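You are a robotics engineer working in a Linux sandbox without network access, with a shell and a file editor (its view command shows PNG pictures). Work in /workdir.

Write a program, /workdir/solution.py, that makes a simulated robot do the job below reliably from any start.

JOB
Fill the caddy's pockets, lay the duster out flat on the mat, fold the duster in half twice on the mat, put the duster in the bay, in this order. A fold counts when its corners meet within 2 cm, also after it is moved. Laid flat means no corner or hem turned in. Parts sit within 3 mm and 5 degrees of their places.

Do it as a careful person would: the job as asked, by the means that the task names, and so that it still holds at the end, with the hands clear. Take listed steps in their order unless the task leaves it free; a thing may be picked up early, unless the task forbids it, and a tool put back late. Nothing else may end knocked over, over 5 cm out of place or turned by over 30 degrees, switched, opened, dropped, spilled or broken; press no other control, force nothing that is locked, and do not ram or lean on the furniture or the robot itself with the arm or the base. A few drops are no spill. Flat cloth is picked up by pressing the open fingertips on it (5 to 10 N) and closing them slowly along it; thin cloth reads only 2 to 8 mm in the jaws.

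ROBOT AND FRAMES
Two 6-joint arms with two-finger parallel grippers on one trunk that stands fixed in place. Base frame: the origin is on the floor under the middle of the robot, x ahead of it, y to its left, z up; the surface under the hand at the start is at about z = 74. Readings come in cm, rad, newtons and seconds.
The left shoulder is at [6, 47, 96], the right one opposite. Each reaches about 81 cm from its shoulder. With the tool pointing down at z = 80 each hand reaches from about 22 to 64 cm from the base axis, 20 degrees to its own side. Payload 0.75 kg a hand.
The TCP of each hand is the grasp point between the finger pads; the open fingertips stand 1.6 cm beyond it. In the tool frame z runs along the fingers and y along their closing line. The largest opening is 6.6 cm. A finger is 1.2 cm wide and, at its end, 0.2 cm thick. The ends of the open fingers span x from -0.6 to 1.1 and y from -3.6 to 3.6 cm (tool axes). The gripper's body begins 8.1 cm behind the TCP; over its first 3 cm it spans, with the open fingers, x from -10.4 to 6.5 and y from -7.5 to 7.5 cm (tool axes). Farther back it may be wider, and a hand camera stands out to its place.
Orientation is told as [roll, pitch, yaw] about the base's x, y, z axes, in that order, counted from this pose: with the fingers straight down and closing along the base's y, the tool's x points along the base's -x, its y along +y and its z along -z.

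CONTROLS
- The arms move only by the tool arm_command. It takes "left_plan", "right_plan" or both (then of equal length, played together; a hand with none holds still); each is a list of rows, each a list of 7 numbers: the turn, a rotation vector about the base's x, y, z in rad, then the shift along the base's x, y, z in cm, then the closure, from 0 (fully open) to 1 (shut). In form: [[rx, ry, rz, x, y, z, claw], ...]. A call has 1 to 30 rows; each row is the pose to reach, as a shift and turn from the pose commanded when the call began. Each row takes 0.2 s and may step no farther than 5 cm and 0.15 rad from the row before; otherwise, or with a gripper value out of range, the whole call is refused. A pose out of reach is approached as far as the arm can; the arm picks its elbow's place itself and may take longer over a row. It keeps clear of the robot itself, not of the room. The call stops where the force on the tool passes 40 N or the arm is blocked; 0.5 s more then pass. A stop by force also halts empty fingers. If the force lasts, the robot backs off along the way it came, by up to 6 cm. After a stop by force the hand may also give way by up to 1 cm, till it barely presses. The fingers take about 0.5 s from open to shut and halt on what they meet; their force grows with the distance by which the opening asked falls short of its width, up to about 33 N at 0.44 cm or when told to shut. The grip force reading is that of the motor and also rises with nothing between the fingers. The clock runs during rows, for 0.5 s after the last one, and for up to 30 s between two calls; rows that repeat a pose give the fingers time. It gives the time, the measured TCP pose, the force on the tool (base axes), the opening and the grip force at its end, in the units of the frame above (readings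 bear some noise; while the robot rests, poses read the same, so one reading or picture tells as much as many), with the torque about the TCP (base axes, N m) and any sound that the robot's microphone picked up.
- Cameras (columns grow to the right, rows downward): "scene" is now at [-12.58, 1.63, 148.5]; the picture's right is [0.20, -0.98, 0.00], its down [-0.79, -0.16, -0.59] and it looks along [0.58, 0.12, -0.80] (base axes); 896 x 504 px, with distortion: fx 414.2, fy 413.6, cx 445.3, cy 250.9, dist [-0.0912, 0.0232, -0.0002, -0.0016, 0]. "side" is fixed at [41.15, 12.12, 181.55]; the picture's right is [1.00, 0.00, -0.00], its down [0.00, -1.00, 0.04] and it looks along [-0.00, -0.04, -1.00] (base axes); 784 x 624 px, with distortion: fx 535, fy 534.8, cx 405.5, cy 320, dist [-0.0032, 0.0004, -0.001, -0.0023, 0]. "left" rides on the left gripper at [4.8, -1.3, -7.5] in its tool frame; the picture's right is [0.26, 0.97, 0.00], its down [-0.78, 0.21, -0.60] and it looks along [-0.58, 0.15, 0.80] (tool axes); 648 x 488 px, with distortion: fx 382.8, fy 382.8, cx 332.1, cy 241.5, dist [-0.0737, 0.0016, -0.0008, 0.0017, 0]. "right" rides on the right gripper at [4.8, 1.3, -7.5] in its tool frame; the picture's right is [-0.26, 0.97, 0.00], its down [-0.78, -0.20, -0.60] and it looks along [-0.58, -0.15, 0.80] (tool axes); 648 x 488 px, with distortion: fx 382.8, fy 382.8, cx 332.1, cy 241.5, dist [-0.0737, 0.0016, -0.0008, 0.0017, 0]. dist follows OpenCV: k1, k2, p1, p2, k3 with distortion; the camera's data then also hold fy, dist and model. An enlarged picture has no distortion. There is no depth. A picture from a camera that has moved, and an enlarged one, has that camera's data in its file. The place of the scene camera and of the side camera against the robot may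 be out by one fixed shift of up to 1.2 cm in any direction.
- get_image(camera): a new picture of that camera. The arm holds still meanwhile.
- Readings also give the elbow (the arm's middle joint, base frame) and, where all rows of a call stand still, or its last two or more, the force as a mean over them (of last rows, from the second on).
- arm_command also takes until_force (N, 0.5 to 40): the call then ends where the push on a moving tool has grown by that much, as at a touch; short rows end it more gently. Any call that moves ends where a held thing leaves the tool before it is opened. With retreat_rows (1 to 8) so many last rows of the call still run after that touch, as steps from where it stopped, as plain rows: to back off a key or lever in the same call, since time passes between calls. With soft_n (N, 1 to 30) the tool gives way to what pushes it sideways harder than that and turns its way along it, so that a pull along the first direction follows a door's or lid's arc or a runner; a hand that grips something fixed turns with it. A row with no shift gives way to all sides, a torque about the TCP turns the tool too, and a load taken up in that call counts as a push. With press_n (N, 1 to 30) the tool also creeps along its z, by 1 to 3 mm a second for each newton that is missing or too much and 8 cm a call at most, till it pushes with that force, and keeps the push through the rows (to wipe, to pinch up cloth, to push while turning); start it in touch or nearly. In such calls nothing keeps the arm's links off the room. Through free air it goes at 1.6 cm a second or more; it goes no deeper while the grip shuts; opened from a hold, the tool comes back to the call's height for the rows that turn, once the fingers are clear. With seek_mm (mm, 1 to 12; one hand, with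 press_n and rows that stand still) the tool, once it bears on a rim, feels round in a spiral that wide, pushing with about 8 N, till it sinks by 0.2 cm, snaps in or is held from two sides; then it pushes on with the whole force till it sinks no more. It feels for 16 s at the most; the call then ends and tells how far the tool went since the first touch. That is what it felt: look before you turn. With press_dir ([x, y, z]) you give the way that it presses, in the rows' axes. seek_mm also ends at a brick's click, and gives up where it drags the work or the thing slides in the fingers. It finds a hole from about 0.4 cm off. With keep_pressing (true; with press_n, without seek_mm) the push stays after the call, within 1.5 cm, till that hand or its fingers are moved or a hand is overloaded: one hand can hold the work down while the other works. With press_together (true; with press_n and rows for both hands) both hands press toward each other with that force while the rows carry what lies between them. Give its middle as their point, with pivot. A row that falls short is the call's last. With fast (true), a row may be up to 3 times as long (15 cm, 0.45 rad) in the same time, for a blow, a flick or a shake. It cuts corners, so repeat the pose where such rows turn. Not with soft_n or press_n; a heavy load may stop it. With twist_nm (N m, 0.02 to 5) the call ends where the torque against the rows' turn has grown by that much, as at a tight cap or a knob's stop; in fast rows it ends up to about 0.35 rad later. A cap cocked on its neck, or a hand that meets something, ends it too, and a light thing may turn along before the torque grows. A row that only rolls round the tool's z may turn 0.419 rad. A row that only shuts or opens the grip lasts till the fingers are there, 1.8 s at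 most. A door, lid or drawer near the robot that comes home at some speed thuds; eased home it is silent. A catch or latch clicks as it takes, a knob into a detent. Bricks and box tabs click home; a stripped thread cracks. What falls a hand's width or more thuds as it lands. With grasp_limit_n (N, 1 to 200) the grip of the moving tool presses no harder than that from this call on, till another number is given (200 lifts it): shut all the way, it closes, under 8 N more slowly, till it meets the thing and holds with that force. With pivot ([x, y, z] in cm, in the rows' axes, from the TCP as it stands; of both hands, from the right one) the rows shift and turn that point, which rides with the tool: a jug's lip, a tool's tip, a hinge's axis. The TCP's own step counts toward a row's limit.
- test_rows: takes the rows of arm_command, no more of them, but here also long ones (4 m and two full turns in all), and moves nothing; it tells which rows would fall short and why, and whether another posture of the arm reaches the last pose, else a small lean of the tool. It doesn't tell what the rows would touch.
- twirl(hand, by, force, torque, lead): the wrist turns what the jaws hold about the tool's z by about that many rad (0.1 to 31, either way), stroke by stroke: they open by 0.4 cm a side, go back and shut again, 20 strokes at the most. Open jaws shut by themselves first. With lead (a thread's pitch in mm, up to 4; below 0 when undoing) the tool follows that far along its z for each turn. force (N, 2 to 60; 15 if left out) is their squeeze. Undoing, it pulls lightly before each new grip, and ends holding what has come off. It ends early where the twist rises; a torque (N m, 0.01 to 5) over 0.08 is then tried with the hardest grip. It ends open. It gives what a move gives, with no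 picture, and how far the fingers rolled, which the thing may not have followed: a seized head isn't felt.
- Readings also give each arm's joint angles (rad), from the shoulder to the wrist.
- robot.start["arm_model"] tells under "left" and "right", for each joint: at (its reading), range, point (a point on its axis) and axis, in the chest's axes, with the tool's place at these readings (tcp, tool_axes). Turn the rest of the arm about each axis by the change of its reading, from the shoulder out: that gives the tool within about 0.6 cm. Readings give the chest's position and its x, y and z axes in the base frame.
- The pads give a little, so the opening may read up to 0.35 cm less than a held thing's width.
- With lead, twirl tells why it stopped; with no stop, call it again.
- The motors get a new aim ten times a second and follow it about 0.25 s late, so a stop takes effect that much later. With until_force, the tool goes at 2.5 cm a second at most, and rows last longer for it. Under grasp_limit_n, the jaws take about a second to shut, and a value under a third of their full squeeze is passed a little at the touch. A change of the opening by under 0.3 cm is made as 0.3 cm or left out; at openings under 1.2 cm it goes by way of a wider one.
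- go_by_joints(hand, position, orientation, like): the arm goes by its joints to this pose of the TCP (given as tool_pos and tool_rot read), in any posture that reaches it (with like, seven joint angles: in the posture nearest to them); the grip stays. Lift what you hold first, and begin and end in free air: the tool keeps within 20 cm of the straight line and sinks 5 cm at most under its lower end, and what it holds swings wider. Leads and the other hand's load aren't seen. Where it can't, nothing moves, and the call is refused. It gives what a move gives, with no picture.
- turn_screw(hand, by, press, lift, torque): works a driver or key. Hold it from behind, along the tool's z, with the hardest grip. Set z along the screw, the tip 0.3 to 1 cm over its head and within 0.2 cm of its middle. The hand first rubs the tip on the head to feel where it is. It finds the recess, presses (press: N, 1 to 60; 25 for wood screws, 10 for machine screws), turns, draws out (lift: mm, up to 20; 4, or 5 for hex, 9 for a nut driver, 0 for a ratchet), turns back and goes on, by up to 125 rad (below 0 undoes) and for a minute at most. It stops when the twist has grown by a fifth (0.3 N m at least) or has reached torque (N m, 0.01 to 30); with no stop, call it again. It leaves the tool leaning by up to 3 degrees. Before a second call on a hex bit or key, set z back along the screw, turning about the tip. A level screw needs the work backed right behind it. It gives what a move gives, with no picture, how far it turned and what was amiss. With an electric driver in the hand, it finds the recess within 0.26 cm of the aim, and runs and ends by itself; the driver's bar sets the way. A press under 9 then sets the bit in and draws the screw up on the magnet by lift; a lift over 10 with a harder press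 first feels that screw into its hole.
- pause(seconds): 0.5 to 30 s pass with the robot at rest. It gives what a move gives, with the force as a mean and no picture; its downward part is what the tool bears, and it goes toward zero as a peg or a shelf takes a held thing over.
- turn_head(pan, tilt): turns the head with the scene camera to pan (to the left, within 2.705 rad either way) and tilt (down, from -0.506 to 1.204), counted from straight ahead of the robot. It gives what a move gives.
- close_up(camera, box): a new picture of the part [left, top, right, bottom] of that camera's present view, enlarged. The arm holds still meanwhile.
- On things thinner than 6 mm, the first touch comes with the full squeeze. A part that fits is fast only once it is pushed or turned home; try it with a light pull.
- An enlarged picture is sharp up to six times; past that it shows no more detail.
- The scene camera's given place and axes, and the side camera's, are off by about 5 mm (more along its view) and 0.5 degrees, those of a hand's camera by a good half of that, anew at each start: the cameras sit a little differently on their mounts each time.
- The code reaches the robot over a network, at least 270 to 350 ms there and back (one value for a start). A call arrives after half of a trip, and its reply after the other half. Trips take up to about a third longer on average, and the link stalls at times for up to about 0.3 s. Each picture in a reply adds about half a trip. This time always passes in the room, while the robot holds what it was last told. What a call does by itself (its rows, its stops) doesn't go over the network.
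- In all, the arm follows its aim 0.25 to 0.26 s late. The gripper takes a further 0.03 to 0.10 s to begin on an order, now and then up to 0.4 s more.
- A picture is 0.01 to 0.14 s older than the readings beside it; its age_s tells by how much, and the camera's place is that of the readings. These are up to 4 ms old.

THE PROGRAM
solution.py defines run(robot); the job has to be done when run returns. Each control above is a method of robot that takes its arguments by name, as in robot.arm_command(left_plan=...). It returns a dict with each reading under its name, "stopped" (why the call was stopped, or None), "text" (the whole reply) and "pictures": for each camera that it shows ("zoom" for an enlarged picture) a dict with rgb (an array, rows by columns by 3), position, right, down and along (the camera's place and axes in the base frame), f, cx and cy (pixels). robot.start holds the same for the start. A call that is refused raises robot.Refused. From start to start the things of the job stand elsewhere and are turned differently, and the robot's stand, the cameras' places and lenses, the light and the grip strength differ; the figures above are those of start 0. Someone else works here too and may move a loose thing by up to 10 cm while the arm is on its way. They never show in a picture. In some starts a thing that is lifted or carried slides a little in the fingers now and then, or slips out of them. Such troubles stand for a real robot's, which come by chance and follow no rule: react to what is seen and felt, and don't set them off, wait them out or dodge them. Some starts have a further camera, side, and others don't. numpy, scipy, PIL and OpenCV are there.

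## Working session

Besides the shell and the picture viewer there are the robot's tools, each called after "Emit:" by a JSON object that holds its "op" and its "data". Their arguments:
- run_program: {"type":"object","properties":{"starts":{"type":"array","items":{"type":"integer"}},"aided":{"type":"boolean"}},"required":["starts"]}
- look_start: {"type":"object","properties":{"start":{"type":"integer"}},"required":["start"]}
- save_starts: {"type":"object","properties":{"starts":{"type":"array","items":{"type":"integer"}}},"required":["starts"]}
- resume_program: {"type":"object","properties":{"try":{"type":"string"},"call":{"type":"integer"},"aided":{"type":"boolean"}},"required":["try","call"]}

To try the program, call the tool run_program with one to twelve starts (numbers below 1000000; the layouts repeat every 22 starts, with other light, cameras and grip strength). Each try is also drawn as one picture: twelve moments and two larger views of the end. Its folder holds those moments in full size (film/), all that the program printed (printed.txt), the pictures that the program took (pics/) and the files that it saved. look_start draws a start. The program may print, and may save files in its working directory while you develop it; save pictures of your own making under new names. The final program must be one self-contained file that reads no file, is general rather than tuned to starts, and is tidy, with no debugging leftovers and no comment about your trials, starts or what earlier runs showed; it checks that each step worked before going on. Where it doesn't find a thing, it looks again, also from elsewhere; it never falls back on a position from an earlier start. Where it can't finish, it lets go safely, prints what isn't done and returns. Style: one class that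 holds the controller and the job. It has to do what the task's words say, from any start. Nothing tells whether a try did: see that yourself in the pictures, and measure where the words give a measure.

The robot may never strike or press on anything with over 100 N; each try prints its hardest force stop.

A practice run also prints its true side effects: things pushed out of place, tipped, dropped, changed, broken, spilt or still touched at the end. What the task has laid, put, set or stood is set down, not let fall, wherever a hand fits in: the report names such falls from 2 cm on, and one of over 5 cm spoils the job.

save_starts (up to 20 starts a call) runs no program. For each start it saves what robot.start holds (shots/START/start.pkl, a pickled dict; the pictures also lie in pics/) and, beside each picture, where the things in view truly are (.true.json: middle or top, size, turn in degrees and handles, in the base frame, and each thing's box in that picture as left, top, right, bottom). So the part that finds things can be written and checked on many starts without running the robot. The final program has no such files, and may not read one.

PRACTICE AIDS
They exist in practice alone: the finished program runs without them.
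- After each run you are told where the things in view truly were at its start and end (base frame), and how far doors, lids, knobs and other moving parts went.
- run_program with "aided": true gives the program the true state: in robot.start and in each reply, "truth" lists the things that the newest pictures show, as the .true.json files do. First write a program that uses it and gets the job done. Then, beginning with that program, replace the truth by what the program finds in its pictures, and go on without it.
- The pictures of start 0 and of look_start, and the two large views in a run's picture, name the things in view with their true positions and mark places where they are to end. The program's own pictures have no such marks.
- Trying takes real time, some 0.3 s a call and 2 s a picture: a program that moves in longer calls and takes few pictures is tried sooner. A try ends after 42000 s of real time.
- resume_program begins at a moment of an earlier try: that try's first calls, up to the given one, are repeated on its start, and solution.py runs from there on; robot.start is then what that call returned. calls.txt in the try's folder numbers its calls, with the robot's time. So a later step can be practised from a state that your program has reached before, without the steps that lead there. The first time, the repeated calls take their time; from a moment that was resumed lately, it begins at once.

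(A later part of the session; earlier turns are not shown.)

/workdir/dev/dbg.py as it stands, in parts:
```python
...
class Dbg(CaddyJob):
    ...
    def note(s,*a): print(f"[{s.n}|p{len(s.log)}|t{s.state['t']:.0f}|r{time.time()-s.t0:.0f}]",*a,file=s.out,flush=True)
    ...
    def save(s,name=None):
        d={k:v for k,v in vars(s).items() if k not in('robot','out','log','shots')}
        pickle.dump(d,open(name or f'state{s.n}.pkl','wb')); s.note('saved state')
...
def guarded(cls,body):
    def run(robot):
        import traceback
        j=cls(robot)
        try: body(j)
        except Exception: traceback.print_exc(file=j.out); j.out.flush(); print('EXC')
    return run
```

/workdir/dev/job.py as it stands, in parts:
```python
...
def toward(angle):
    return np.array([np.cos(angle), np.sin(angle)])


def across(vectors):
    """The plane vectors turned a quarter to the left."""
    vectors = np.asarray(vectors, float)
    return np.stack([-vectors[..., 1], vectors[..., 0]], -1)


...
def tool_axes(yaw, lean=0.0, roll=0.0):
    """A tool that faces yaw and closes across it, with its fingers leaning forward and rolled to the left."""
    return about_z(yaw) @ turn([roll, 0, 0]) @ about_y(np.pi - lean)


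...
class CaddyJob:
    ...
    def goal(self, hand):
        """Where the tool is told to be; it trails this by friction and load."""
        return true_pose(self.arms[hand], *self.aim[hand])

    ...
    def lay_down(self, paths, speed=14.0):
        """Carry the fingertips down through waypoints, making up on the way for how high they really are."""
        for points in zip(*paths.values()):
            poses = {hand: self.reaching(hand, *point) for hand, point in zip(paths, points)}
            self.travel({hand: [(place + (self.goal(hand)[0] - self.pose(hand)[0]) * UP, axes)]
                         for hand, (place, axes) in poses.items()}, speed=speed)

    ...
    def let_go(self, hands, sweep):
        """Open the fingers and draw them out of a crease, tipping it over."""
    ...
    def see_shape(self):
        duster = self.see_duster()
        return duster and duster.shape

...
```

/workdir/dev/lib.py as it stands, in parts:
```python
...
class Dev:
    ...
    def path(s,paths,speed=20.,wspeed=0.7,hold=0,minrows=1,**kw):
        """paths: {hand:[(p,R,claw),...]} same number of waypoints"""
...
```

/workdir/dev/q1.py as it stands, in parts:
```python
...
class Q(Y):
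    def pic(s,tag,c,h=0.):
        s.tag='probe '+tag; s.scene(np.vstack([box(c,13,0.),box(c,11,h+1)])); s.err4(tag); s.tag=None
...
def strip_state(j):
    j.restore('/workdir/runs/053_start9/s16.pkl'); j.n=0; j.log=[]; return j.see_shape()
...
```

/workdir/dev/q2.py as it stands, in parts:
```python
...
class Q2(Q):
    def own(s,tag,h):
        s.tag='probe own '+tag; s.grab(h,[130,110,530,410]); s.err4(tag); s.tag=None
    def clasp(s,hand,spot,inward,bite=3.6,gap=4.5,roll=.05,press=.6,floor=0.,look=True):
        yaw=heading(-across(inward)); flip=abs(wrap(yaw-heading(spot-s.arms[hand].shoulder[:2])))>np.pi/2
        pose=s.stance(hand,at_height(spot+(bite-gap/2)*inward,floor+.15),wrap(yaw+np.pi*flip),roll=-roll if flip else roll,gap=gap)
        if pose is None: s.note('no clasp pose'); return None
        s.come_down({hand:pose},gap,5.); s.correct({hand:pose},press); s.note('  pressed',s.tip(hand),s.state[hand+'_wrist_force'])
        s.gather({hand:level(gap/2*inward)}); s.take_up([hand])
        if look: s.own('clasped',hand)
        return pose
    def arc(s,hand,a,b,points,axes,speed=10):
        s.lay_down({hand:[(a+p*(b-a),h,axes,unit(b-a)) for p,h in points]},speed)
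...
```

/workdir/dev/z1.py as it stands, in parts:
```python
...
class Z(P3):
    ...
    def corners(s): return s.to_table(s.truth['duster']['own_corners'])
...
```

```bash
cd /workdir; cat src/b_cloth.py; cat src/d_ctrl.py
```

```text
# ---------------------------------------------------------------- the duster

CLOTH = 29.3
TIME_LIMIT = 3000.0
OUTLINE_STEP = 0.25
WAYS_TO_REACH = sorted(product(np.arange(0, 0.8, 0.075), np.arange(0, 1.1, 0.06), (0, 0.1, 0.25)),
                       key=lambda way: np.dot(way, [0.45, 1, 3]))
CORNER_WEIGHTS = [4.0, 0.8, -0.9, -3.0, -2.0, 1.9, -3.2]


def yellowness(view):
    red, green, blue = np.moveaxis(colours(view).smooth, -1, 0)
    return (np.minimum(red, green) - blue - 1.5 * np.maximum(0.68 * red - green, 0)) / (red + green + blue + 25)


def find_duster(view, region, height=0.2):
    """The largest yellow patch within these corners, as an even, counter-clockwise outline at this height."""
    score = yellowness(view)
    inside = np.zeros(score.shape, np.uint8)
    rim = np.linspace(region, np.roll(region, -1, 0), 12, axis=1).reshape(-1, 2)
    cv2.fillPoly(inside, [project(view, at_height(rim, 1.0)).astype(np.int32)], 1)
    labels, count = ndimage.label((score > 0.095) & (inside > 0))
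    if not count:
        return None
    patch = labels == np.bincount(labels[labels > 0]).argmax()
    mask = ndimage.binary_dilation(patch, iterations=4) & (score > 0.45 * np.median(score[patch]))
    pixels = max(cv2.findContours(mask.astype(np.uint8), cv2.RETR_EXTERNAL, cv2.CHAIN_APPROX_NONE)[0], key=len)[:, 0]
    spots = ndimage.gaussian_filter1d(on_level(view, pixels, height)[:, :2], 1.5, axis=0, mode="wrap")
    area = cv2.contourArea(spots.astype(np.float32), True)
    if abs(area) < 60:
        return None
    spots = np.vstack([spots, spots[:1]])[::int(np.sign(area))]
    run = np.r_[0, np.cumsum(norm(np.diff(spots, axis=0)))]
    outline = np.stack([np.interp(np.arange(0, run[-1], OUTLINE_STEP), run, row) for row in spots.T], -1)
    moments = cv2.moments(outline.astype(np.float32))
    return Bag(outline=outline, area=abs(area), view=view, whole=bool(in_picture(view, pixels).all()),
               shape=fit_shape(outline), centre=np.array([moments["m10"], moments["m01"]]) / moments["m00"])


def depth_in(outline, points):
    """How far plane points lie inside an outline; below zero outside."""
    flat = np.reshape(points, (-1, 2))
    distances = cdist(flat, outline)
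    nearest = distances.argmin(1)
    inward = across(np.roll(outline, -2, 0) - np.roll(outline, 2, 0))[nearest]
    return (distances.min(1) * np.sign(np.sum((flat - outline[nearest]) * inward, -1))).reshape(np.shape(points)[:-1])


def bends(outline, reach):
    """How far the outline turns left at each point, between chords of this length."""
    steps = int(round(reach / OUTLINE_STEP))
    before, after = outline - np.roll(outline, steps, 0), np.roll(outline, -steps, 0) - outline
    return np.arctan2(np.sum(across(before) * after, -1), np.sum(before * after, -1))


def bulge(outline, first, last):
    """How far the outline strays from its chord between two of its points."""
    run = np.roll(outline, -first, 0)[:(last - first) % len(outline) + 1]
    return float(np.abs((run - run[0]) @ across(unit(run[-1] - run[0]))).max())


def cloth_near(duster, spot, radius, step):
    """Pixels of the cloth round a spot, clear of its outline."""
    offsets = np.mgrid[-radius:radius:step, -radius:radius:step].reshape(2, -1).T
    points = spot + offsets[norm(offsets) < radius]
    depth = depth_in(duster.outline, points)
    return project(duster.view, at_height(points[depth >= min(0.35, depth.max())], 0.2))


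def lightness(view):
    smooth = colours(view).smooth
    return cv2.GaussianBlur(np.log(smooth[..., 0] + smooth[..., 1] + 10), (0, 0), 0.6)


def outline_tips(duster, laid):
    """The points of the outline, each with the odds that it is one of the duster's own corners.

    A corner is crisp and evenly lit, and lies far from where the duster was last held. The end of
    a fold is blunt, has a grey sheen, or has an inner edge running into it.
    """
    outline, light = duster.outline, lightness(duster.view)
    slope, yellow = np.hypot(*np.gradient(light)), yellowness(duster.view)
    whole = cloth_near(duster, duster.centre, 20, 0.7)
    plain_slope, plain_yellow = (np.median(sample(image, whole, 0)) for image in (slope, yellow))
    trailing = np.zeros(len(outline)) if laid is None else cdist(outline, np.linspace(*laid, 30)).min(1)
    fine, middle = bends(outline, 0.5), bends(outline, 2.0)
    sharp = bends(outline, 0.75) + middle
    tips = []
    for index in np.nonzero((sharp == ndimage.maximum_filter1d(sharp, 19, mode="wrap")) & (middle > 0.5))[0]:
        close, wide = (cloth_near(duster, outline[index], radius, 0.2) for radius in (2.0, 4.0))
        rough = np.ptp(np.percentile(sample(light, wide, 0), [3, 97]))
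        signs = [min(fine[index], 1.3), min(middle[index], 1.6),
                 np.log(np.percentile(sample(slope, close, 0), 97) / plain_slope + 0.01),
                 1 - np.percentile(sample(yellow, close, 0), 5) / plain_yellow, rough,
                 trailing[index] / max(trailing.max(), 1), 1]
        tips.append(Bag(index=int(index), spot=outline[index], rough=rough, signs=signs,
                        odds=float(1 / (1 + np.exp(-np.dot(CORNER_WEIGHTS, signs))))))
    return tips


def pair_merit(duster, a, b):
    """What a pass from two tips is worth: most when they are the ends of one hem."""
    length = norm(a.spot - b.spot)
    strays = min(bulge(duster.outline, a.index, b.index), bulge(duster.outline, b.index, a.index))
    hem = np.exp(-(strays / 2.0) ** 2) * min(length / 27, 1) ** 2 * (length < CLOTH + 2)
    both, neither = a.odds * b.odds, (1 - a.odds) * (1 - b.odds)
    return (both * (0.85 + 0.15 * hem if length < CLOTH + 2 else 0.55)
            + (1 - both - neither) * (0.3 + 0.4 * hem) + neither * 0.15)


def fit_rectangle(outline):
    """The rectangle that follows most of an outline."""
    centre, size, angle = cv2.minAreaRect(outline.astype(np.float32))
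    yaw = wrap(np.radians(angle), np.pi / 2)
    size = size if abs(wrap(np.radians(angle), np.pi)) <= np.pi / 4 else size[::-1]
    a = least_squares(lambda a: (np.abs((outline - a[:2]) @ about_z(a[4])[:2, :2]) - a[2:4]).max(1),
                      np.r_[centre, np.array(size) / 2, yaw], loss="soft_l1", f_scale=0.15).x
    return Bag(centre=a[:2], size=2 * a[2:4], yaw=a[4])


def fit_side(outline, start, end):
    """The line, as a point and a direction, that the outline follows midway between these two points."""
    along = (outline - start) @ unit(end - start) / norm(end - start)
    aside = (outline - start) @ across(unit(end - start))
    near = (np.abs(along - 0.5) < 0.34) & (np.abs(aside) < 4)
    if near.sum() >= 8:
        line = least_squares(lambda a: a[0] + a[1] * along[near] - aside[near], [0, 0], loss="soft_l1", f_scale=0.15).x
        start, end = np.array([start, end]) + np.cumsum(line)[:, None] * across(unit(end - start))
    return start, unit(end - start)


def fit_shape(outline):
    """The four straight sides of an outline. Corners run far left, near left, near right, far right."""
    shape = fit_rectangle(outline)
    box = square(shape.centre, shape.size / 2, shape.yaw)
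    lines = [fit_side(outline, *ends) for ends in zip(box, np.roll(box, -1, 0))]
    shape.corners = np.array([a + u * np.linalg.lstsq(np.stack([u, -v], 1), b - a, rcond=None)[0][0]
                              for (a, u), (b, v) in zip(lines[-1:] + lines[:-1], lines)])
    sides = np.roll(shape.corners, -1, 0) - shape.corners
    shape.sides, shape.blunt = norm(sides), cdist(shape.corners, outline).min(1)
    shape.skew = float(np.abs(np.sum(unit(sides) * unit(np.roll(sides, 1, 0)), 1)).max())
    shape.stray = float(np.abs(np.min([(outline - a) @ across(u) for a, u in lines], 0)).max())
    return shape


def has_shape(shape, depth, width, within):
    """Whether a shape is a whole rectangle of about this size along x and along y."""
    errors = np.r_[shape.sides - [depth, width, depth, width], shape.blunt, shape.stray, 7 * shape.skew]
    return bool(np.abs(errors).max() < within)


def is_strip(shape):
    return has_shape(shape, CLOTH / 2, CLOTH, 1.8)


def is_packet(shape):
    return has_shape(shape, CLOTH / 2 + 0.5, CLOTH / 2, 2.6)


def bisector(shape, corner):
    """The way from a corner into the shape."""
    return unit(unit(np.roll(shape.corners, -corner, 0)[[1, -1]] - shape.corners[corner]).sum(0))


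def standing_corner(duster, shape):
    """Which corner of an otherwise open duster stands up, as its shaded face shows, or None."""
    if np.abs(shape.sides - CLOTH).max() > 1.6 or np.sort(shape.blunt)[1] > 1.15:
        return None
    light = lightness(duster.view)
    plain = np.median(sample(light, cloth_near(duster, duster.centre, 20, 0.7), 0))
    for corner in np.argsort(-shape.blunt):
        near = cloth_near(duster, shape.corners[corner] + (shape.blunt[corner] + 0.8) * bisector(shape, corner), 2.6, 0.15)
        if 1.15 <= shape.blunt[corner] < 3.2 and np.percentile(sample(light, near, 0), 2) < plain - 0.08:
            return int(corner)
    return None


# ---------------------------------------------------------------- the job

class CaddyJob:
    """The controller of the two arms and the cameras, and the job that they do."""

    def __init__(self, robot):
        self.robot = robot
        self.state = robot.start
        chest = np.array(self.state["chest position"], float)
        self.arms = {hand: arm_shape(self.state["arm_model"][hand], chest, SIDE[hand]) for hand in SIDE}
        self.aim = {hand: self.reading(hand) for hand in SIDE}
        self.gap = {hand: self.state[hand + "_opening"] for hand in SIDE}
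        self.frame = {name: view_of(picture) for name, picture in self.state["pictures"].items()}
        self.scene_fix = (np.eye(3), np.zeros(3))
        self.shots = {hand: [] for hand in SIDE}
        self.mat = None
        self.caddy = None
        self.found = {}
        self.doubted = set()
        self.handled = Counter()
        self.laid = None
        self.dice = np.random.default_rng(0)

    # ------------------------------------------------------------ moving

    def call(self, control, **arguments):
        reply = getattr(self.robot, control)(**arguments)
        if "left_tool_pos" in reply:
            self.state = reply
        return reply

    def note(self, text):
        print(text)

    def reading(self, hand):
        return (np.array(self.state[hand + "_tool_pos"], float),
                Rotation.from_euler("xyz", self.state[hand + "_tool_rot"]).as_matrix() @ DOWNWARD)

    def pose(self, hand):
        """Where the tool really is."""
        return true_pose(self.arms[hand], *self.reading(hand))

    def goal(self, hand):
        """Where the tool is told to be; it trails this by friction and load."""
        return true_pose(self.arms[hand], *self.aim[hand])

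    def opening(self, hand):
        return self.state[hand + "_opening"]

    def travel(self, paths, speed=18.0, rows=1, rest=0, **options):
        """Lead hands through waypoints (place, axes, gap); None keeps a value. True unless stopped."""
        route = [{hand: (*self.goal(hand), self.gap[hand]) for hand in paths}]
        for points in zip(*paths.values()):
            ends = {hand: [old if new is None else new for old, new in zip(route[-1][hand], (*point, None, None, None))]
                    for hand, point in zip(paths, points)}
            route += rows_between(self.arms, route[-1], ends, speed * ROW_TIME, 0.13, rows)
        plan, last = [], {hand: (*self.aim[hand], self.gap[hand]) for hand in paths}
        for row in route[1:]:
            ends = {hand: (*motor_pose(self.arms[hand], place, axes), gap) for hand, (place, axes, gap) in row.items()}
            plan += rows_between(self.arms, last, ends, 4.9, 0.146, 1)
            last = ends
        plan += plan[-1:] * rest
        return all(self.play(plan[first:first + 30], options) for first in range(0, len(plan), 30))

    def play(self, rows, options):
        plans = {hand + "_plan": [] for hand in rows[0]}
        for row in rows:
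            for hand, (place, axes, gap) in row.items():
                change = np.r_[turn_of(axes @ self.aim[hand][1].T), place - self.aim[hand][0]]
                plans[hand + "_plan"].append([*change.tolist(), float(np.clip(1 - gap / FULL_GAP, 0, 1))])
        reply = self.call("arm_command", **plans, **options)
        stopped = reply["stopped"] or "out of reach" in reply["text"]
        if stopped:
            self.call("pause", seconds=0.5)
        for hand, (place, axes, gap) in rows[-1].items():
            self.aim[hand] = self.reading(hand) if stopped else (place, axes)
            self.gap[hand] = gap
        return not stopped

    def move(self, hand, place=None, axes=None, gap=None, **options):
        return self.travel({hand: [(place, axes, gap)]}, **options)

    def shift(self, hand, offset, **options):
        return self.move(hand, self.goal(hand)[0] + offset, **options)

    def making_up(self, hand, pose):
        """The command for a pose, with what the tool now lacks of its command added."""
        now, goal = self.pose(hand), self.goal(hand)
        return goal[0] + pose[0] - now[0], pose[1] @ now[1].T @ goal[1]

    def steer(self, hand, pose, **options):
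        return self.move(hand, *self.making_up(hand, pose), rest=1, **options)

    def park(self, *hands):
        """Take hands up and out of the scene camera's view of the table."""
        paths = {}
        for hand in hands:
            place, axes = self.goal(hand)
            home = self.arms[hand].shoulder + [24.0, 6.0 * SIDE[hand], 6.0]
            above = np.r_[place[:2], max(place[2], TABLE + 15)]
            paths[hand] = [(above, axes), (), (home, tool_axes(0.0), FULL_GAP)]
        self.travel(paths, speed=22, rest=1)
        for hand in hands:
            if norm(self.reading(hand)[0] - self.aim[hand][0]) > 1.2:
                self.call("pause", seconds=0.5)
                self.aim[hand] = self.reading(hand)

    # ------------------------------------------------------------ looking

    def grab(self, camera, box=None):
        if box is None:
            self.frame[camera] = view_of(self.call("get_image", camera=camera)["pictures"][camera])
            return self.frame[camera]
        return view_of(self.call("close_up", camera=camera, box=box)["pictures"]["zoom"])

    def levelled(self, view):
        rotation, shift = self.scene_fix
        return posed(view, view.place + shift, rotation @ view.axes)

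    def scene(self, points=None):
        """A picture of the scene camera: all of its view, or enlarged round these points."""
        if points is None:
            return self.levelled(self.grab("scene"))
        whole = self.levelled(self.frame["scene"])
        pixels = project(whole, points).reshape(-1, 2)
        size = np.array(whole.rgb.shape[1::-1])
        low = np.clip(pixels.min(0), 0, size - 40)
        high = np.clip(pixels.max(0), low + 39, size)
        return self.levelled(self.grab("scene", [int(value) for value in np.r_[low, high]]))

    def shoot(self, hand):
        return Bag(view=self.grab(hand), reading=self.reading(hand))

    def glance(self, hand):
        return hand_view(self.arms[hand], self.shoot(hand))

    # ------------------------------------------------------------ calibrating

    def find_table(self):
        """Face the mat and level the scene camera on it."""
        for pan, tilt in ((-0.1, 0.9), (0.4, 0.8), (-0.6, 0.8), (0.0, 0.6)):
            self.call("turn_head", pan=pan, tilt=tilt)
            self.call("pause", seconds=0.5)
            self.mat = find_mat(self.scene())
            if self.mat is None:
                continue
            view = self.scene(at_height(square(self.mat.centre, 22), 0.0))
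            found = align_to_mat(view, self.mat, at_height(self.mat.centre, 0.0), True)
            if found:
                self.scene_fix = (found[0].axes @ view.axes.T, found[0].place - view.place)
                return True
        return False

    def mat_viewpoints(self, hand, count):
        """Poses, as unlike one another as can be, from which the hand's camera sees the mat."""
        arm, rng, poses = self.arms[hand], np.random.default_rng(0), []
        for _ in range(4000):
            place = at_height(self.mat.centre + rng.uniform([-22, -40], [12, 40]), rng.uniform(17, 27))
            axes = tool_axes(heading(place - arm.shoulder) + rng.uniform(-1.3, 1.3), rng.uniform(-0.3, 0.7))
            sight = axes @ [-0.45, 0, 0.89]
            spot = place[:2] - sight[:2] * (place[2] - TABLE + 3) / sight[2]
            if (np.abs(spot - self.mat.centre).max() < 14 and place[0] > 27 and place[1] * SIDE[hand] > -14
                    and reaches(arm, place, axes, 1.5)):
                poses.append((place, axes))
        angles = np.array([inverse(arm, *pose) for pose in poses]) * [2, 1, 1, 1, 1, 0.6]
        chosen = [int(norm(angles - np.median(angles, 0)).argmin())]
        while len(chosen) < count:
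            chosen.append(int(norm(angles[:, None] - angles[chosen]).min(1).argmax()))
        order = chosen[:1]
        while len(order) < count:
            order.append(min(set(chosen) - set(order), key=lambda k: norm(angles[k] - angles[order[-1]])))
        return [poses[k] for k in order]

    def refit_arm(self, hand):
        """Find the joint offsets, base shift and camera mount that explain all pictures of the mat."""
        arm, shots = self.arms[hand], self.shots[hand]
        doubt = np.repeat([0.04, 0.04, 0.9, 0.3, 0.006], 3)

        def residuals(errors):
            parts = [errors / doubt]
            for shot in shots:
                view = hand_view(arm, shot, errors)
                parts += [turn_of(view.axes @ shot.true.axes.T) / 0.0015, (view.place - shot.true.place) / 0.06]
            return np.concatenate(parts)

        fit = least_squares(residuals, arm.errors, loss="soft_l1", f_scale=2.0, x_scale=doubt)
        arm.errors = fit.x
        return float(np.median(np.abs(fit.fun[15:])))

    def calibrate(self, hand):
        arm = self.arms[hand]
        for place, axes in self.mat_viewpoints(hand, 8):
            self.move(hand, place, axes, FULL_GAP, speed=22, rest=3)
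            shot = self.shoot(hand)
            found = align_to_mat(hand_view(arm, shot), self.mat, self.pose(hand)[0], len(self.shots[hand]) < 3)
            if found:
                shot.true = found[0]
                self.shots[hand].append(shot)
                spread = self.refit_arm(hand)
        return len(self.shots[hand]) >= 5 and spread < 1.5
```

```bash
cd /workdir; cat dev/dbg.py; cat dev/z1.py; cat dev/z2.py; cat dev/mk.py; ls dev runs | head -150
```

```text
import sys,time,pickle,os
from job import *
np.set_printoptions(precision=2, suppress=True, linewidth=200)
cv2.setNumThreads(1)
class Dbg(CaddyJob):
    def __init__(s,robot):
        s.out=open('log.txt','w'); s.n=0; s.t0=time.time(); s.truth={}; s.log=[]; s.tag=None
        st=robot.start
        if 'arm_model' not in st:
            s.robot=robot; return
        s.keep(st); super().__init__(robot)
    def keep(s,r):
        for t in r.get('truth') or []: s.truth[t['name']]=t
    def call(s,c,**k):
        r=super().call(c,**k); s.n+=1; s.keep(r)
        if r.get('stopped') and 'until_force' not in k: s.note('   STOPPED '+str(r['stopped']))
        if c in('get_image','close_up'):
            P=next(iter(r['pictures'].values()))
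            s.log.append(dict(n=s.n,cam=k['camera'],tag=s.tag,pic={a:b for a,b in P.items() if a!='rgb'},read={a:b for a,b in s.state.items() if a not in('pictures','text','truth')},truth=dict(s.truth),fix=s.scene_fix,arms={h:Bag(**vars(a)) for h,a in s.arms.items()},mat=s.mat,gap=dict(s.gap)))
            pickle.dump(s.log,open('log.pkl','wb'))
        return r
    def note(s,*a): print(f"[{s.n}|p{len(s.log)}|t{s.state['t']:.0f}|r{time.time()-s.t0:.0f}]",*a,file=s.out,flush=True)
    def show(s,tag,*hs):
        s.note(tag,*(f"{h[0]}: p={s.pose(h)[0]} e={s.pose(h)[0]-s.goal(h)[0]} F={s.state[h+'_wrist_force']} o={s.opening(h)} g={s.state[h+'_grasp_force']}" for h in hs))
    def side(s,pts):
        w=s.frame['side']; px=project(w,pts).reshape(-1,2); size=np.array(w.rgb.shape[1::-1])
        lo=np.clip(px.min(0),0,size-40); hi=np.clip(px.max(0),lo+39,size)
        return s.grab('side',[int(v) for v in np.r_[lo,hi]])
    def save(s,name=None):
        d={k:v for k,v in vars(s).items() if k not in('robot','out','log','shots')}
        pickle.dump(d,open(name or f'state{s.n}.pkl','wb')); s.note('saved state')
    def restore(s,name):
        st=s.robot.start; vars(s).update(pickle.load(open(name,'rb'))); s.t0=time.time(); s.shots={h:[] for h in SIDE}
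    def off(s):
        "table frame minus true frame, at the mat"
        return np.r_[s.mat.centre-np.array(s.truth['mat']['top'][:2]),0]
    def to_table(s,P):
        P=np.array(P,float); m=np.array(s.truth['mat']['top']); return (P-m)@about_z(s.mat.yaw).T+at_height(s.mat.centre,0.)
    def dus(s,tag=''):
        d=s.truth['duster']; s.note('duster',tag,d['own_corners'],'open',d['lies_open'],'top',d['top_z']); return s.to_table(d['own_corners'])
def box(c,r,h=0.):
    return at_height(np.array(c)[:2]+r*np.array([[1,1],[1,-1],[-1,1],[-1,-1.]]),h)
def loadlog(run):
    import glob
    run=sorted(glob.glob(f'/workdir/runs/{run}' if 'start' in run else f'/workdir/runs/{run}*'))[0]
    log=pickle.load(open(run+'/log.pkl','rb')); fs=[f for f in sorted(glob.glob(run+'/pics/*.png'),key=lambda f:int(os.path.basename(f).split('_')[0])) if not os.path.basename(f).startswith('000')]
    for e,f in zip(log,fs[len(fs)-len(log):] if 0<len(fs)-len(log)<3 else fs): e['file']=f
    return log
def getview(e):
    v=view_of({**e['pic'],'rgb':cv2.imread(e['file'])[:,:,::-1].copy()}); h=e['cam']
    if h=='scene': return posed(v,v.place+e['fix'][1],e['fix'][0]@v.axes)
    if h=='side': return v
    return hand_view(e['arms'][h],Bag(view=v,reading=getread(e,h)))
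def getread(e,h): return np.array(e['read'][h+'_tool_pos']),Rotation.from_euler('xyz',e['read'][h+'_tool_rot']).as_matrix()@DOWNWARD
def getpose(e,h): return true_pose(e['arms'][h],*getread(e,h))
def totable(e,P):
    m=np.array(e['truth']['mat']['top']); return (np.array(P,float)-m)@about_z(e['mat'].yaw).T+at_height(e['mat'].centre,0.)
L,R_=LEFT,RIGHT
def start_no(): 
    import re
    return int(re.search(r'start(\d+)',os.getcwd()).group(1))
def setup(j):
    f=f'/workdir/cache/{start_no()}.pkl'; os.makedirs('/workdir/cache',exist_ok=True)
    j.park(L,R_)
    if os.path.exists(f):
        j.mat,j.scene_fix,errs,j.frame['scene']=pickle.load(open(f,'rb')); j.call('turn_head',pan=-0.1,tilt=0.9)
        for h in SIDE: j.arms[h].errors=errs[h]
    else:
        assert j.find_table()
        for h in (R_,L):
            j.tag='cal'; ok=j.calibrate(h); a=j.arms[h].errors
            j.note(h,ok,len(j.shots[h]),'%.2f'%j.refit_arm(h),np.degrees(a[:6]),a[6:12],np.degrees(a[12:])); j.park(h)
        j.frame['scene'].maps.clear()
        pickle.dump((j.mat,j.scene_fix,{h:j.arms[h].errors for h in SIDE},j.frame['scene']),open(f,'wb'))
    j.tag=None
def guarded(cls,body):
    def run(robot):
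        import traceback
        j=cls(robot)
        try: body(j)
        except Exception: traceback.print_exc(file=j.out); j.out.flush(); print('EXC')
    return run
from pa import *
import traceback
class Z(P3):
    limit=6900; plan={}; far=None
    def has_time(s): return time.time()-s.t0<s.limit
    def nxt(s,name):
        v=getattr(s,name); s.handled[name]+=1; return v[(s.handled[name]-1)%len(v)]
    def corners(s): return s.to_table(s.truth['duster']['own_corners'])
    def spread_of(s): C=s.corners(); return norm(C[:,None]-C[None]).max()
    def err1(s,tag):
        C=s.corners(); E=[C[b]-C[a] for a,b in zip(s.far,s.near)]; s.note('ERR',tag,*E,'top %.1f'%(s.truth['duster']['top_z']-74)); return max(map(norm,E))
    def err4(s,tag):
        C=s.corners(); o=C[s.far[0]]; s.log[-1]['err']=(tag,s.far,s.near); s.dump()
        s.note('ERR',tag,'max %.1f'%s.spread_of(),'top %.1f'%(s.truth['duster']['top_z']-74),'| inL',C[s.near[0]]-o,'| inR',C[s.near[1]]-o,'| outR',C[s.far[1]]-o)
    def pinch(s,poses,*a,**k):
        ok=super().pinch(poses,*a,**k)
        if not ok: s.note('MISSED')
        return ok
    def open_further(s,d,passes):
        s.first_force,s.hem_along=s.pin; k=super().open_further(d,passes); s.first_force=4; s.note('PASS',k); return k
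    def spread(s,d,hold,way,on_mat): s.note('SPREAD',way,on_mat,'F' if hold.facing else 'A'); super().spread(d,hold,way,on_mat)
    def trail(s,d,h,p): s.note('TRAIL',h); super().trail(d,h,p)
    def fold_lengthwise(s,poses):
        s.note('FOLD1'); C=s.corners(); o=np.argsort(-C[:,0]); s.far=sorted(o[:2],key=lambda k:-C[k,1]); s.near=sorted(o[2:],key=lambda k:-C[k,1])
        super().fold_lengthwise(poses)
    def lead_packet(s,h,*a,**k):
        super().lead_packet(h,*a,**k); s.note('  laid',h,s.tip(h),s.pose(h)[1][:,2],s.opening(h))
    def scoop(s,h,*a,**k):
        ok=super().scoop(h,*a,**k); s.note('SCOOP',h,ok); return ok
    def packet_look(s,tag,c=None,floor=0.):
        if c is None: d=s.see_duster(); c=d.shape.centre
        h=L if c[1]>8 else R_
        s.tag='pk'; v=s.scene(box(c,13,1.)); d=find_duster(v,square(c,13),floor+.4); s.err4(tag)
        if s.spread_of()<6:
            s.move(h,*s.viewpoint(h,c),FULL_GAP,speed=22,rest=3); s.tag='pkh'; d=find_duster(s.glance(h),square(c,13),floor+.4); s.log[-1]['err']=(tag,s.far,s.near); s.park(h)
            if d: s.note('  hand',d.shape.sides,d.shape.blunt,'%.2f %.2f'%(d.shape.stray,d.shape.skew),is_packet(d.shape),d.shape.centre-c)
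        s.tag=None
        return d.shape if d and s.spread_of()<5 and d.shape.sides.max()<20 else None
    def tidy(s,p):
        along,lift,roll=s.nxt('td'); y=p.corners[2:,1].mean(); h=L if y>3 else R_; s.note('TIDY',along,lift,roll,h)
        if not s.scoop(h,p,0.,along): return
        start=s.tip(h)[:2]; run=9 if lift>5 else 7; end=np.array([start[0],max(start[1]-run,s.mat.centre[1]-17)]); back=start[1]-end[1]
        s.lead_packet(h,end,0.,((max(back-1.5,lift-1),lift,.5*roll),(2.,3.6,roll),(0,1.2,roll)),9); s.let_go([h],np.array([0,-2.]))
        s.laid=[end+[side*CLOTH/4,0] for side in(1,-1)]
    def back_to_mat(s,p):
        along,roll=s.nxt('bk'); h=R_; s.note('BACK',along,roll)
        if not s.scoop(h,p,FLOOR,along): return False
        end=np.array([max(s.mat.centre[0]-9.5,37)+along,min(s.mat.centre[1]-7,1)]); a=s.tip(h)[:2]
        s.carry({h:[(a+[0,3],9,tool_axes(p.yaw)),(a+[0,7],19,tool_axes(0.)),(end+[0,12],18,tool_axes(0.),(0,1)),(end+[0,19],15.5,tool_axes(0.),(0,1))]},speed=12,rest=3)
        s.lead_packet(h,end,0.,((17,12.5,.3*roll),(7,8.5,.7*roll),(1.5,3.4,roll),(0,1.2,roll))); s.let_go([h],np.array([0,-2.])); return True
    def packet_loop(s):
        p=s.packet_look('fold2')
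        for k in range(3):
            if not(p and s.has_time()): return
            s.tidy(p); p=s.packet_look('tidy')
            if not(p and s.has_time()): return
            along,height,roll=s.nxt('st'); s.note('STOW',along,height,roll); s.locate_caddy()
            if not s.scoop(R_,p,0.,along): return
            s.lay_in_bay(p,height,roll,along); p=s.packet_look('bay',s.bay_centre(),FLOOR)
            if p: s.note('  over',(np.abs((p.corners-s.bay_centre())@s.caddy[1][:2,:2])-BAY_HALF).max(0))
            if not(p and s.has_time()) or k==2 or not s.back_to_mat(p): return
            p=s.packet_look('back')
    def round_(s):
        poses=s.lay_flat()
        if not poses: return
        s.fold_lengthwise(poses); sh=s.see_shape(); e=s.err1('fold1'); s.log[-1]['err']=('fold1',s.far,s.near); s.note('  strip',is_strip(sh),s.is_on_mat(sh))
        for _ in range(3):
            if e>3.2 or not has_shape(sh,CLOTH/2,CLOTH,2.6): return
            roll=s.nxt('f2'); s.note('FOLD2',roll); s.fold_across(sh,roll); sh=s.see_shape()
            if sh.sides.max()<22: return s.packet_loop()
            e=s.err1('still strip')
    def cycle(s):
        bad=0
        while s.has_time() and bad<4:
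            try: s.round_()
            except Exception:
                bad+=1; traceback.print_exc(file=s.out); s.out.flush(); s.travel({h:[(None,None,4.)] for h in SIDE}); s.park(*SIDE)
        s.see_duster()
STARTS=[0,1,3,5,6,7,8,9,10,13,14,16]
def rot(v,i): i%=len(v); return v[i:]+v[:i]
def config(j,n):
    i=STARTS.index(n) if n in STARTS else n
    j.pin=[(4,3.3),(7,3.3),(4,2.75),(7,2.75)][i%4]; j.f2=rot([.6,.9],i)
    j.td=rot([(3.5,4,.6),(0,9,.6),(3.5,9,.6),(0,4,.6),(3.5,9,.9)],i); j.st=rot([(0,7,.6),(3.5,7,.6),(3.5,10,.6),(3.5,7,0.),(0,7,0.),(3.5,5.5,.4)],i//2+i)
    j.bk=rot([(0,.6),(3.5,.6),(3.5,.9)],i)
def main(j):
    config(j,start_no()); setup(j); j.note('PARTS',j.fill_caddy()); j.cycle()
from z1 import *
class Y(Z):
    bias1=0.; shift2=0.; probing=True
    def probe(s,tag,h=None):
        if not s.probing: return
        c=s.tip(h) if h else s.corners().mean(0); s.tag='probe '+tag; s.scene(np.vstack([box(c[:2]+[0,5],14,0.),box(c[:2]+[0,5],14,max(c[2]-74,0)+2)])); s.err4(tag); s.tag=None
        if h: s.note('     tip',s.tip(h),'o',s.opening(h),'top corner-tip',s.corners()[s.far[0]]-s.tip(h))
    def low_view(s,spot,yaw,hand=L,dist=13.,height=6.):
        best=None
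        for lean in np.arange(.3,.95,.05):
            axes=tool_axes(yaw,lean)
            for hh in np.arange(height,height+8,.5):
                place=at_height(spot-dist*toward(yaw),hh)-axes@HAND_CAMERA
                if reaches(s.arms[hand],place,axes) and s.is_clear(place,axes,FULL_GAP) and body(place,axes,FULL_GAP)[:,2].min()>TABLE+2.2:
                    if best is None or hh<best[0]: best=hh,lean,place,axes
                    break
        if not best: s.note('no low view',yaw); return
        hh,lean,place,axes=best
        s.travel({hand:[(np.r_[s.goal(hand)[0][:2],max(s.goal(hand)[0][2],TABLE+12)],),(place+6*UP,axes,FULL_GAP),(place,)]},speed=20,rest=2)
        s.tag='low'; shot=s.shoot(hand); v=hand_view(s.arms[hand],shot); s.log[-1]['err']=('low',s.far,s.near)
        px=project(v,at_height(spot,.7)); s.note('low',yaw,hh,lean,px,v.place)
        b=np.clip(np.r_[px-[110,80],px+[110,80]],0,[648,488,648,488]); s.tag='lowz'; s.grab(hand,[int(a) for a in b]); s.log[-1]['err']=('low',s.far,s.near); s.dump(); s.tag=None
    def first_fold_pinches(s,shape):
        P=super().first_fold_pinches(shape)
        return P and {h:(p+level(s.bias1*toward(shape.yaw)),a) for h,(p,a) in P.items()}
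    def fold2(s,strip,rolls=(1.1,1.1,.7,.6),sweep=3.5):
        hand, middle = LEFT if strip.centre[1] > 3 else RIGHT, strip.corners.mean(0)+[0,s.shift2]
        crease = strip.corners[1:3].mean(0) + 1.2 * toward(strip.yaw)+[0,s.shift2]
        crease = s.stance(hand, at_height(crease, 0.3), strip.yaw, gap=6.5)
        ridge = s.stance(hand, at_height(middle, 0.45), strip.yaw)
        if not (crease and ridge and s.pinch({hand: crease}, 6.5, middle)): s.park(hand); return
        s.travel({hand: [(crease[0] + 4 * UP,), (crease[0] + 0.5 * UP,), (None, None, 2.0), (crease[0] + 6 * UP,)]}, speed=7)
        s.straddle(hand, ridge, 4.5)
        if s.opening(hand) < 0.2: s.put_back(hand); return
        end = np.maximum(s.mat.centre - [9.5, 7], [37, 6 if hand == LEFT else -30])
        s.carry({hand: [(middle, 11.0, ridge[1]), (end + [0, 22], 16.0, tool_axes(0.0,0.,rolls[0]), (0, -SIDE[hand]))]}, speed=10, rest=3)
        s.probe('hang2',hand)
        s.lead_packet(hand, end, 0.0, ((19, 12.0, rolls[0]), (10, 8.5, rolls[1])))
        s.probe('touch2',hand)
        s.lead_packet(hand, end, 0.0, ((2.5, 3.6, rolls[2]), (0, 1.2, rolls[3])))
        s.probe('down2',hand)
        s.let_go([hand], np.array([0, -sweep]))
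        s.laid = [end + [side * CLOTH / 4, 0] for side in (1, -1)]
    def scoop2(s,hand,packet,bite=3.7,roll=.11,gap=4.5):
        inward = across(toward(packet.yaw))
        spot = packet.corners[2:].mean(0) + (bite-gap/2) * inward - 0.4 * toward(packet.yaw)
        pose = s.stance(hand, at_height(spot, 0.0+gap/2*np.sin(roll)), packet.yaw, roll=roll)
        if pose is None: s.note('no scoop pose'); return False
        s.come_down({hand: pose}, gap); s.correct({hand: pose}, 0.5); s.probe('open',hand)
        s.gather({hand: level(gap/2 * inward)}); s.probe('shut',hand)
        s.take_up([hand]); return s.opening(hand)>.15
    def bay2(s,packet,height=7.,roll=.6,sweep=2.):
        yaw, start = heading(s.caddy[1][:, 0]), s.tip(RIGHT)[:2]
        end = s.bay_centre() - 4.8 * across(toward(yaw)) - 0.8 * toward(yaw)
        s.carry({RIGHT: [(start + [0.2 * (end[0] - start[0]), -3], 4.0, tool_axes(packet.yaw, 0.0, roll / 2), (0, 1)),
                            ([end[0], max(start[1] - 14, end[1] + 25)], height - 1, tool_axes(yaw, 0.0, roll), (0, 1))]}, speed=10)
        s.probe('dragged',R_)
        s.lead_packet(RIGHT, end, yaw, ((20, height, roll), (height + 1, height, roll), (2.5, 4.6, roll), (0, 1.7, roll)), 9)
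        s.probe('downbay',R_)
        s.let_go([RIGHT], -sweep * across(toward(yaw)))
def resumed(j,n,call):
    j.restore(f'/workdir/runs/052_start{n}/s{call}.pkl'); config(j,n); j.n=0; j.log=[]
FLAT={9:227,5:201}
def main(j):
    n=start_no(); resumed(j,n,FLAT[n]); j.bias1=.45
    d=j.see_duster(); j.fold_lengthwise(j.first_fold_pinches(d.shape)); sh=j.see_shape(); j.err1('fold1')
    j.low_view(sh.corners[0],-np.pi/2); j.park(L)
    j.fold2(sh); p=j.see_shape(); j.err4('fold2')
    j.low_view(p.corners[0],-np.pi/2); j.low_view(p.corners[0],-2.2); j.low_view(p.corners[0],-np.pi/2,dist=17.,height=9.); j.park(L)
    if j.scoop2(R_,p): j.bay2(p); j.packet_look('bay',j.bay_centre(),FLOOR)
"sheet with true corners marked: mk.py RUN cols [tags]"
import sys; sys.path.insert(0,'/workdir/dev')
from dbg import *
cols=int(sys.argv[2]); w=1800//cols; h=w*3//4; ims=[]; tags=sys.argv[3].split(',') if len(sys.argv)>3 else None
for run in sys.argv[1].split(','):
  for e in loadlog(run):
    if not e.get('err') or tags and not any(str(e['tag']).startswith(t) for t in tags): continue
    v=getview(e); im=v.rgb[:,:,::-1].copy(); f=min(w/im.shape[1],h/im.shape[0]); im=cv2.resize(im,None,fx=f,fy=f,interpolation=cv2.INTER_AREA)[:h,:w]
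    C=totable(e,e['truth']['duster']['own_corners']); _,far,near=e['err']
    for k,c in zip([far[0],near[0],near[1],far[1]],[(0,0,255),(255,0,255),(255,0,0),(255,255,255)]): cv2.circle(im,tuple(int(a*f) for a in np.clip(project(v,C[k]),-999,9999)),3,c,1)
    t=np.zeros((h,w,3),np.uint8); t[:im.shape[0],:im.shape[1]]=im
    for c,th in(((0,0,0),3),((255,255,255),1)): cv2.putText(t,f"{run[-3:]} n{e['n']} {e['tag']}",(3,14),0,.5,c,th)
    ims.append(t)
ims+=[np.zeros((h,w,3),np.uint8)]*(-len(ims)%cols)
cv2.imwrite('/workdir/v/s.png',np.vstack([np.hstack(ims[i:i+cols]) for i in range(0,len(ims),cols)]))
dev:
__pycache__
b_044.py
build.py
byv.py
cal.pkl
cl.py
cl2.py
cl3.py
corner.py
crep.py
dbg.py
ear.py
f1tab.py
f_044.py
f_old.py
fake.py
full.py
job.py
job_050.py
job_052.py
last.py
lib.py
mk.py
multi.py
pa.py
pick.py
ps.py
pv.py
q1.py
q2.py
rep.py
sheet.py
st2.py
states.py
t1.py
t10.py
t11.py
t12.py
t13.py
t14.py
t15.py
t16.py
t17.py
t18.py
t19.py
t2.py
t20.py
t21.py
t22.py
t23.py
t24.py
t25.py
t26.py
t27.py
t28.py
t29.py
t3.py
t30.py
t31.py
t32.py
t4.py
t5.py
t6.py
t7.py
t8.py
t9.py
tipdata.py
vis0.py
x1.py
x2.py
x3.py
x4.py
y1.py
z1.py
z2.py
z3.py
z4.py

runs:
003_start0
004_start0
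005_start10
005_start13
005_start16
005_start9
006_start14
006_start16
006_start9
007_start0
007_start10
007_start16
007_start18
008_start10
008_start11
008_start13
008_start16
008_start19
008_start9
009_start13
010_start13
011_start13
012_start13
013_start13
014_start13
015_start13
016_start13
017_start13
018_start13
019_start13
020_start0
020_start11
020_start14
020_start3
020_start7
020_start9
021_start9
022_start3
023_start0
023_start11
023_start14
023_start16
023_start7
023_start9
024_start0
024_start10
024_start14
024_start3
024_start7
024_start9
025_start0
026_start0
026_start10
026_start16
026_start3
026_start7
026_start9
027_start1
027_start10
027_start3
027_start5
027_start7
027_start9
028_start11
029_start11
030_start11
031_start11
032_start11
033_start11
034_start11
```

```bash
cd /workdir; cat > dev/q3.py <<'EOF'
from q2 import *
def flip_path(L,top,n=(.08,.25,.5,.75,.92)):
    return [(p,max(top*np.sqrt(1-(2*p-1)**2),1.3)) for p in n]+[(1.,1.3)]
def main(j):
    sh=strip_state(j); h=R_; u=toward(sh.yaw); v=across(u); deep=7.6; bite=2.4
    j.note('strip',sh.corners)
    j.clasp(h,sh.corners[2]+deep*u,v,bite=bite,gap=3.5); axes=tool_axes(sh.yaw)
    j.lay_down({h:[(j.tip(h)[:2]-[0,7.],1.5,axes)]},10); j.pic('dragged',j.corners().mean(0)[:2]-4*u)
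    C=j.corners(); a=j.tip(h)[:2]; b=a+v*((C[j.far[0]][:2]-a)@v-1.8); m=(a+b)/2
    P=flip_path(0,11.5); j.arc(h,a,b,P[:3],axes,12); j.pic('mid',m,10.); j.arc(h,a,b,P[3:5],axes,12); j.pic('near',m+5*v,4.); j.arc(h,a,b,P[5:],axes); j.pic('down',m+5*v)
    j.own('down',h)
    j.let_go([h],3*v); j.pic('free',m+7*v); j.save('pk.pkl')
    p=j.see_shape(); j.note('packet',p.corners,p.sides); h=L; u=toward(p.yaw); v=across(u)
    j.clasp(h,p.corners[:2].mean(0)+1.5*u,-v,bite=3.0,gap=4.5); j.pic('clasp4',m+7*v)
    a=j.tip(h)[:2]; axes=j.goal(h)[1]
    j.lay_down({h:[(a+[0,4],4.,axes),(a+[0,9],6.5,axes)]},10); j.pic('up',a+[0,3],6.)
    j.lay_down({h:[(a+[0,15],4.,axes),(a+[0,18],1.3,axes)]},10); j.let_go([h],2.5*v); j.pic('moved',a+[0,12])
EOF
cat > solution.py <<'EOF'
import sys; sys.path.insert(0,'/workdir/dev')
from q3 import *
run=guarded(Q2,main)
EOF
```

```text
(no output)
```

Emit:
{"op": "resume_program", "data": {"try": "053_start9", "call": 243, "aided": true}}

```text
start 9: the program ran to its end; ended at 570 s after 40 calls; force stops 0; side effects: none; picture: runs/058_start9/film.png
truly, at the start (base frame, cm): lens cleaner bottle middle [56.5, -36.7, 78.8], turned 165.0 degrees; pocket line tester middle [27.2, -33.4, 77.4], turned 69.0 degrees; pocket torch middle [35.5, -31.1, 77.8], turned 45.0 degrees; fuse case middle [42.3, -34.2, 75.8], turned 6.0 degrees; spare lock relay middle [41.6, -25.8, 75.9], turned 62.0 degrees; spare push switch middle [48.1, -28.5, 75.8], turned -164.0 degrees; small screw pot middle [50.2, -36.2, 76.0], turned -158.0 degrees; duster middle [39.4, 13.9, 75.5], its own corners [[44.1, 20.2, 74.1], [40.2, 14.9, 74.1], [29.0, 5.1, 74.1], [29.5, 14.5, 74.1]], 28% lying open; mat top [39.6, -6.0, 74.0], turned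 -90.0 degrees; bay top [45.6, -52.5, 74.4], turned -90.0 degrees; service caddy middle [38.8, -52.5, 75.2], turned -90.0 degrees; leaflet middle [74.3, -35.7, 87.3], turned -87.0 degrees
truly, at the end (base frame, cm): lens cleaner bottle middle [32.6, -45.7, 79.2], turned 164.0 degrees; pocket line tester middle [32.7, -52.5, 77.8], turned 89.0 degrees; pocket torch middle [32.6, -59.4, 78.2], turned 43.0 degrees; fuse case middle [26.0, -45.1, 76.2], turned -90.0 degrees; spare lock relay middle [26.0, -50.4, 76.3], turned 90.0 degrees; spare push switch middle [26.1, -54.9, 76.2], turned 46.0 degrees; small screw pot middle [26.0, -59.9, 76.4], turned 171.0 degrees; duster middle [39.0, 7.5, 75.1], its own corners [[43.9, 7.8, 74.1], [42.2, 22.3, 74.7], [48.6, 12.3, 74.7], [44.7, 8.3, 74.2]], 34% lying open; mat top [39.6, -6.0, 74.0], turned -90.0 degrees; bay top [45.7, -52.5, 74.4], turned -90.0 degrees; service caddy middle [38.8, -52.5, 75.2], turned -90.0 degrees
```

```bash
cd /workdir; cat runs/058*/log.txt; python3 dev/mk.py 058 4
```

```text
[1|p1|t506|r2] LOOK 0.51 at [-2.4   2.59] [15.05 29.79 15.01 29.38] -3 [0.49 1.22 0.42 0.1 ] 1.12 0.03 true 0.51 top 1.8 [29.1, 0.4, 29.2, 0.9, 28.9, 29.4]
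[1|p1|t506|r2] strip [[ 45.61  10.97]
 [ 30.58  11.77]
 [ 28.91 -17.97]
 [ 43.92 -18.36]]
[4|p1|t514|r13]   at r e=[ 0.04  0.19 -0.09] lean=-1 F=1.9
[5|p1|t515|r17]   pressed [ 36.82 -17.41  73.95] [-2.4, -2.0, 6.9]
[7|p1|t519|r35]   up r [ 36.64 -16.19  75.2 ] o=0.21 g=32.4
[8|p2|t519|r37] ERR clasped max 29.1 top 3.9 | inL [-0.7 -0.3 -0.1] | inR [ -2.2  -28.89   2.9 ] | outR [ -1.9  -28.49   3.7 ]
[10|p3|t521|r47] ERR dragged max 28.9 top 4.6 | inL [-0.8 -0.2 -0.1] | inR [ -3.3  -28.49   3.6 ] | outR [ -2.9  -27.99   4.4 ]
[14|p4|t526|r66] ERR mid max 22.1 top 14.0 | inL [-0.8 -0.2 -0.1] | inR [ -3.56 -16.99  13.6 ] | outR [ -3.26 -16.89  13.8 ]
[17|p5|t529|r82] ERR near max 10.9 top 9.2 | inL [-0.8 -0.2 -0.1] | inR [-2.62 -5.69  8.9 ] | outR [-1.92 -4.59  9.  ]
[19|p6|t531|r91] ERR down max 5.5 top 5.1 | inL [-0.7 -0.2 -0.1] | inR [-2.71 -3.79  3.  ] | outR [-1.81 -1.59  4.4 ]
[20|p7|t531|r95] ERR down max 5.5 top 5.1 | inL [-0.7 -0.2 -0.1] | inR [-2.71 -3.79  3.  ] | outR [-1.8  -1.39  4.4 ]
[23|p8|t543|r139] ERR free max 4.5 top 3.9 | inL [-0.8 -0.2 -0.2] | inR [-3.39  2.91  0.3 ] | outR [-1.19  3.5   0.3 ]
[24|p9|t543|r140] LOOK 0.27 at [-1.95  4.19] [13.95 15.52 16.15 16.37] -3 [0.66 0.87 0.79 0.46] 0.81 0.13 true 0.28 top 3.9 [4.1, 2.3, 3.7, 0.8, 3.8, 4.5]
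[24|p9|t543|r140] packet [[ 45.4    5.98]
 [ 31.46   6.3 ]
 [ 29.08  -9.03]
 [ 45.18 -10.39]] [13.95 15.52 16.15 16.37]
[27|p9|t551|r156]   at l e=[ 0.12 -0.1   0.1 ] lean=-1 F=5.4
[28|p9|t552|r164]   pressed [40.02  5.2  74.22] [-3.4, 4.6, 11.2]
[30|p9|t556|r189]   up l [39.43  3.57 74.53] o=0.19 g=32.4
[31|p10|t556|r192] ERR clasped max 5.0 top 4.1 | inL [-0.7 -0.3 -0.1] | inR [-4.2  -0.69  2.4 ] | outR [-1.99  3.21  0.1 ]
[32|p11|t556|r195] ERR clasp4 max 5.0 top 4.1 | inL [-0.7 -0.3 -0.1] | inR [-4.2  -0.69  2.4 ] | outR [-1.99  3.21  0.1 ]
[35|p12|t560|r210] ERR up max 12.7 top 8.7 | inL [-0.7 -0.3 -0.1] | inR [-4.17  8.31  8.5 ] | outR [2.21 3.99 0.4 ]
[40|p13|t569|r234] ERR moved max 14.6 top 5.1 | inL [-0.8 -0.5 -0.1] | inR [-2.45 14.01  0.5 ] | outR [3.91 3.99 0.5 ]
```

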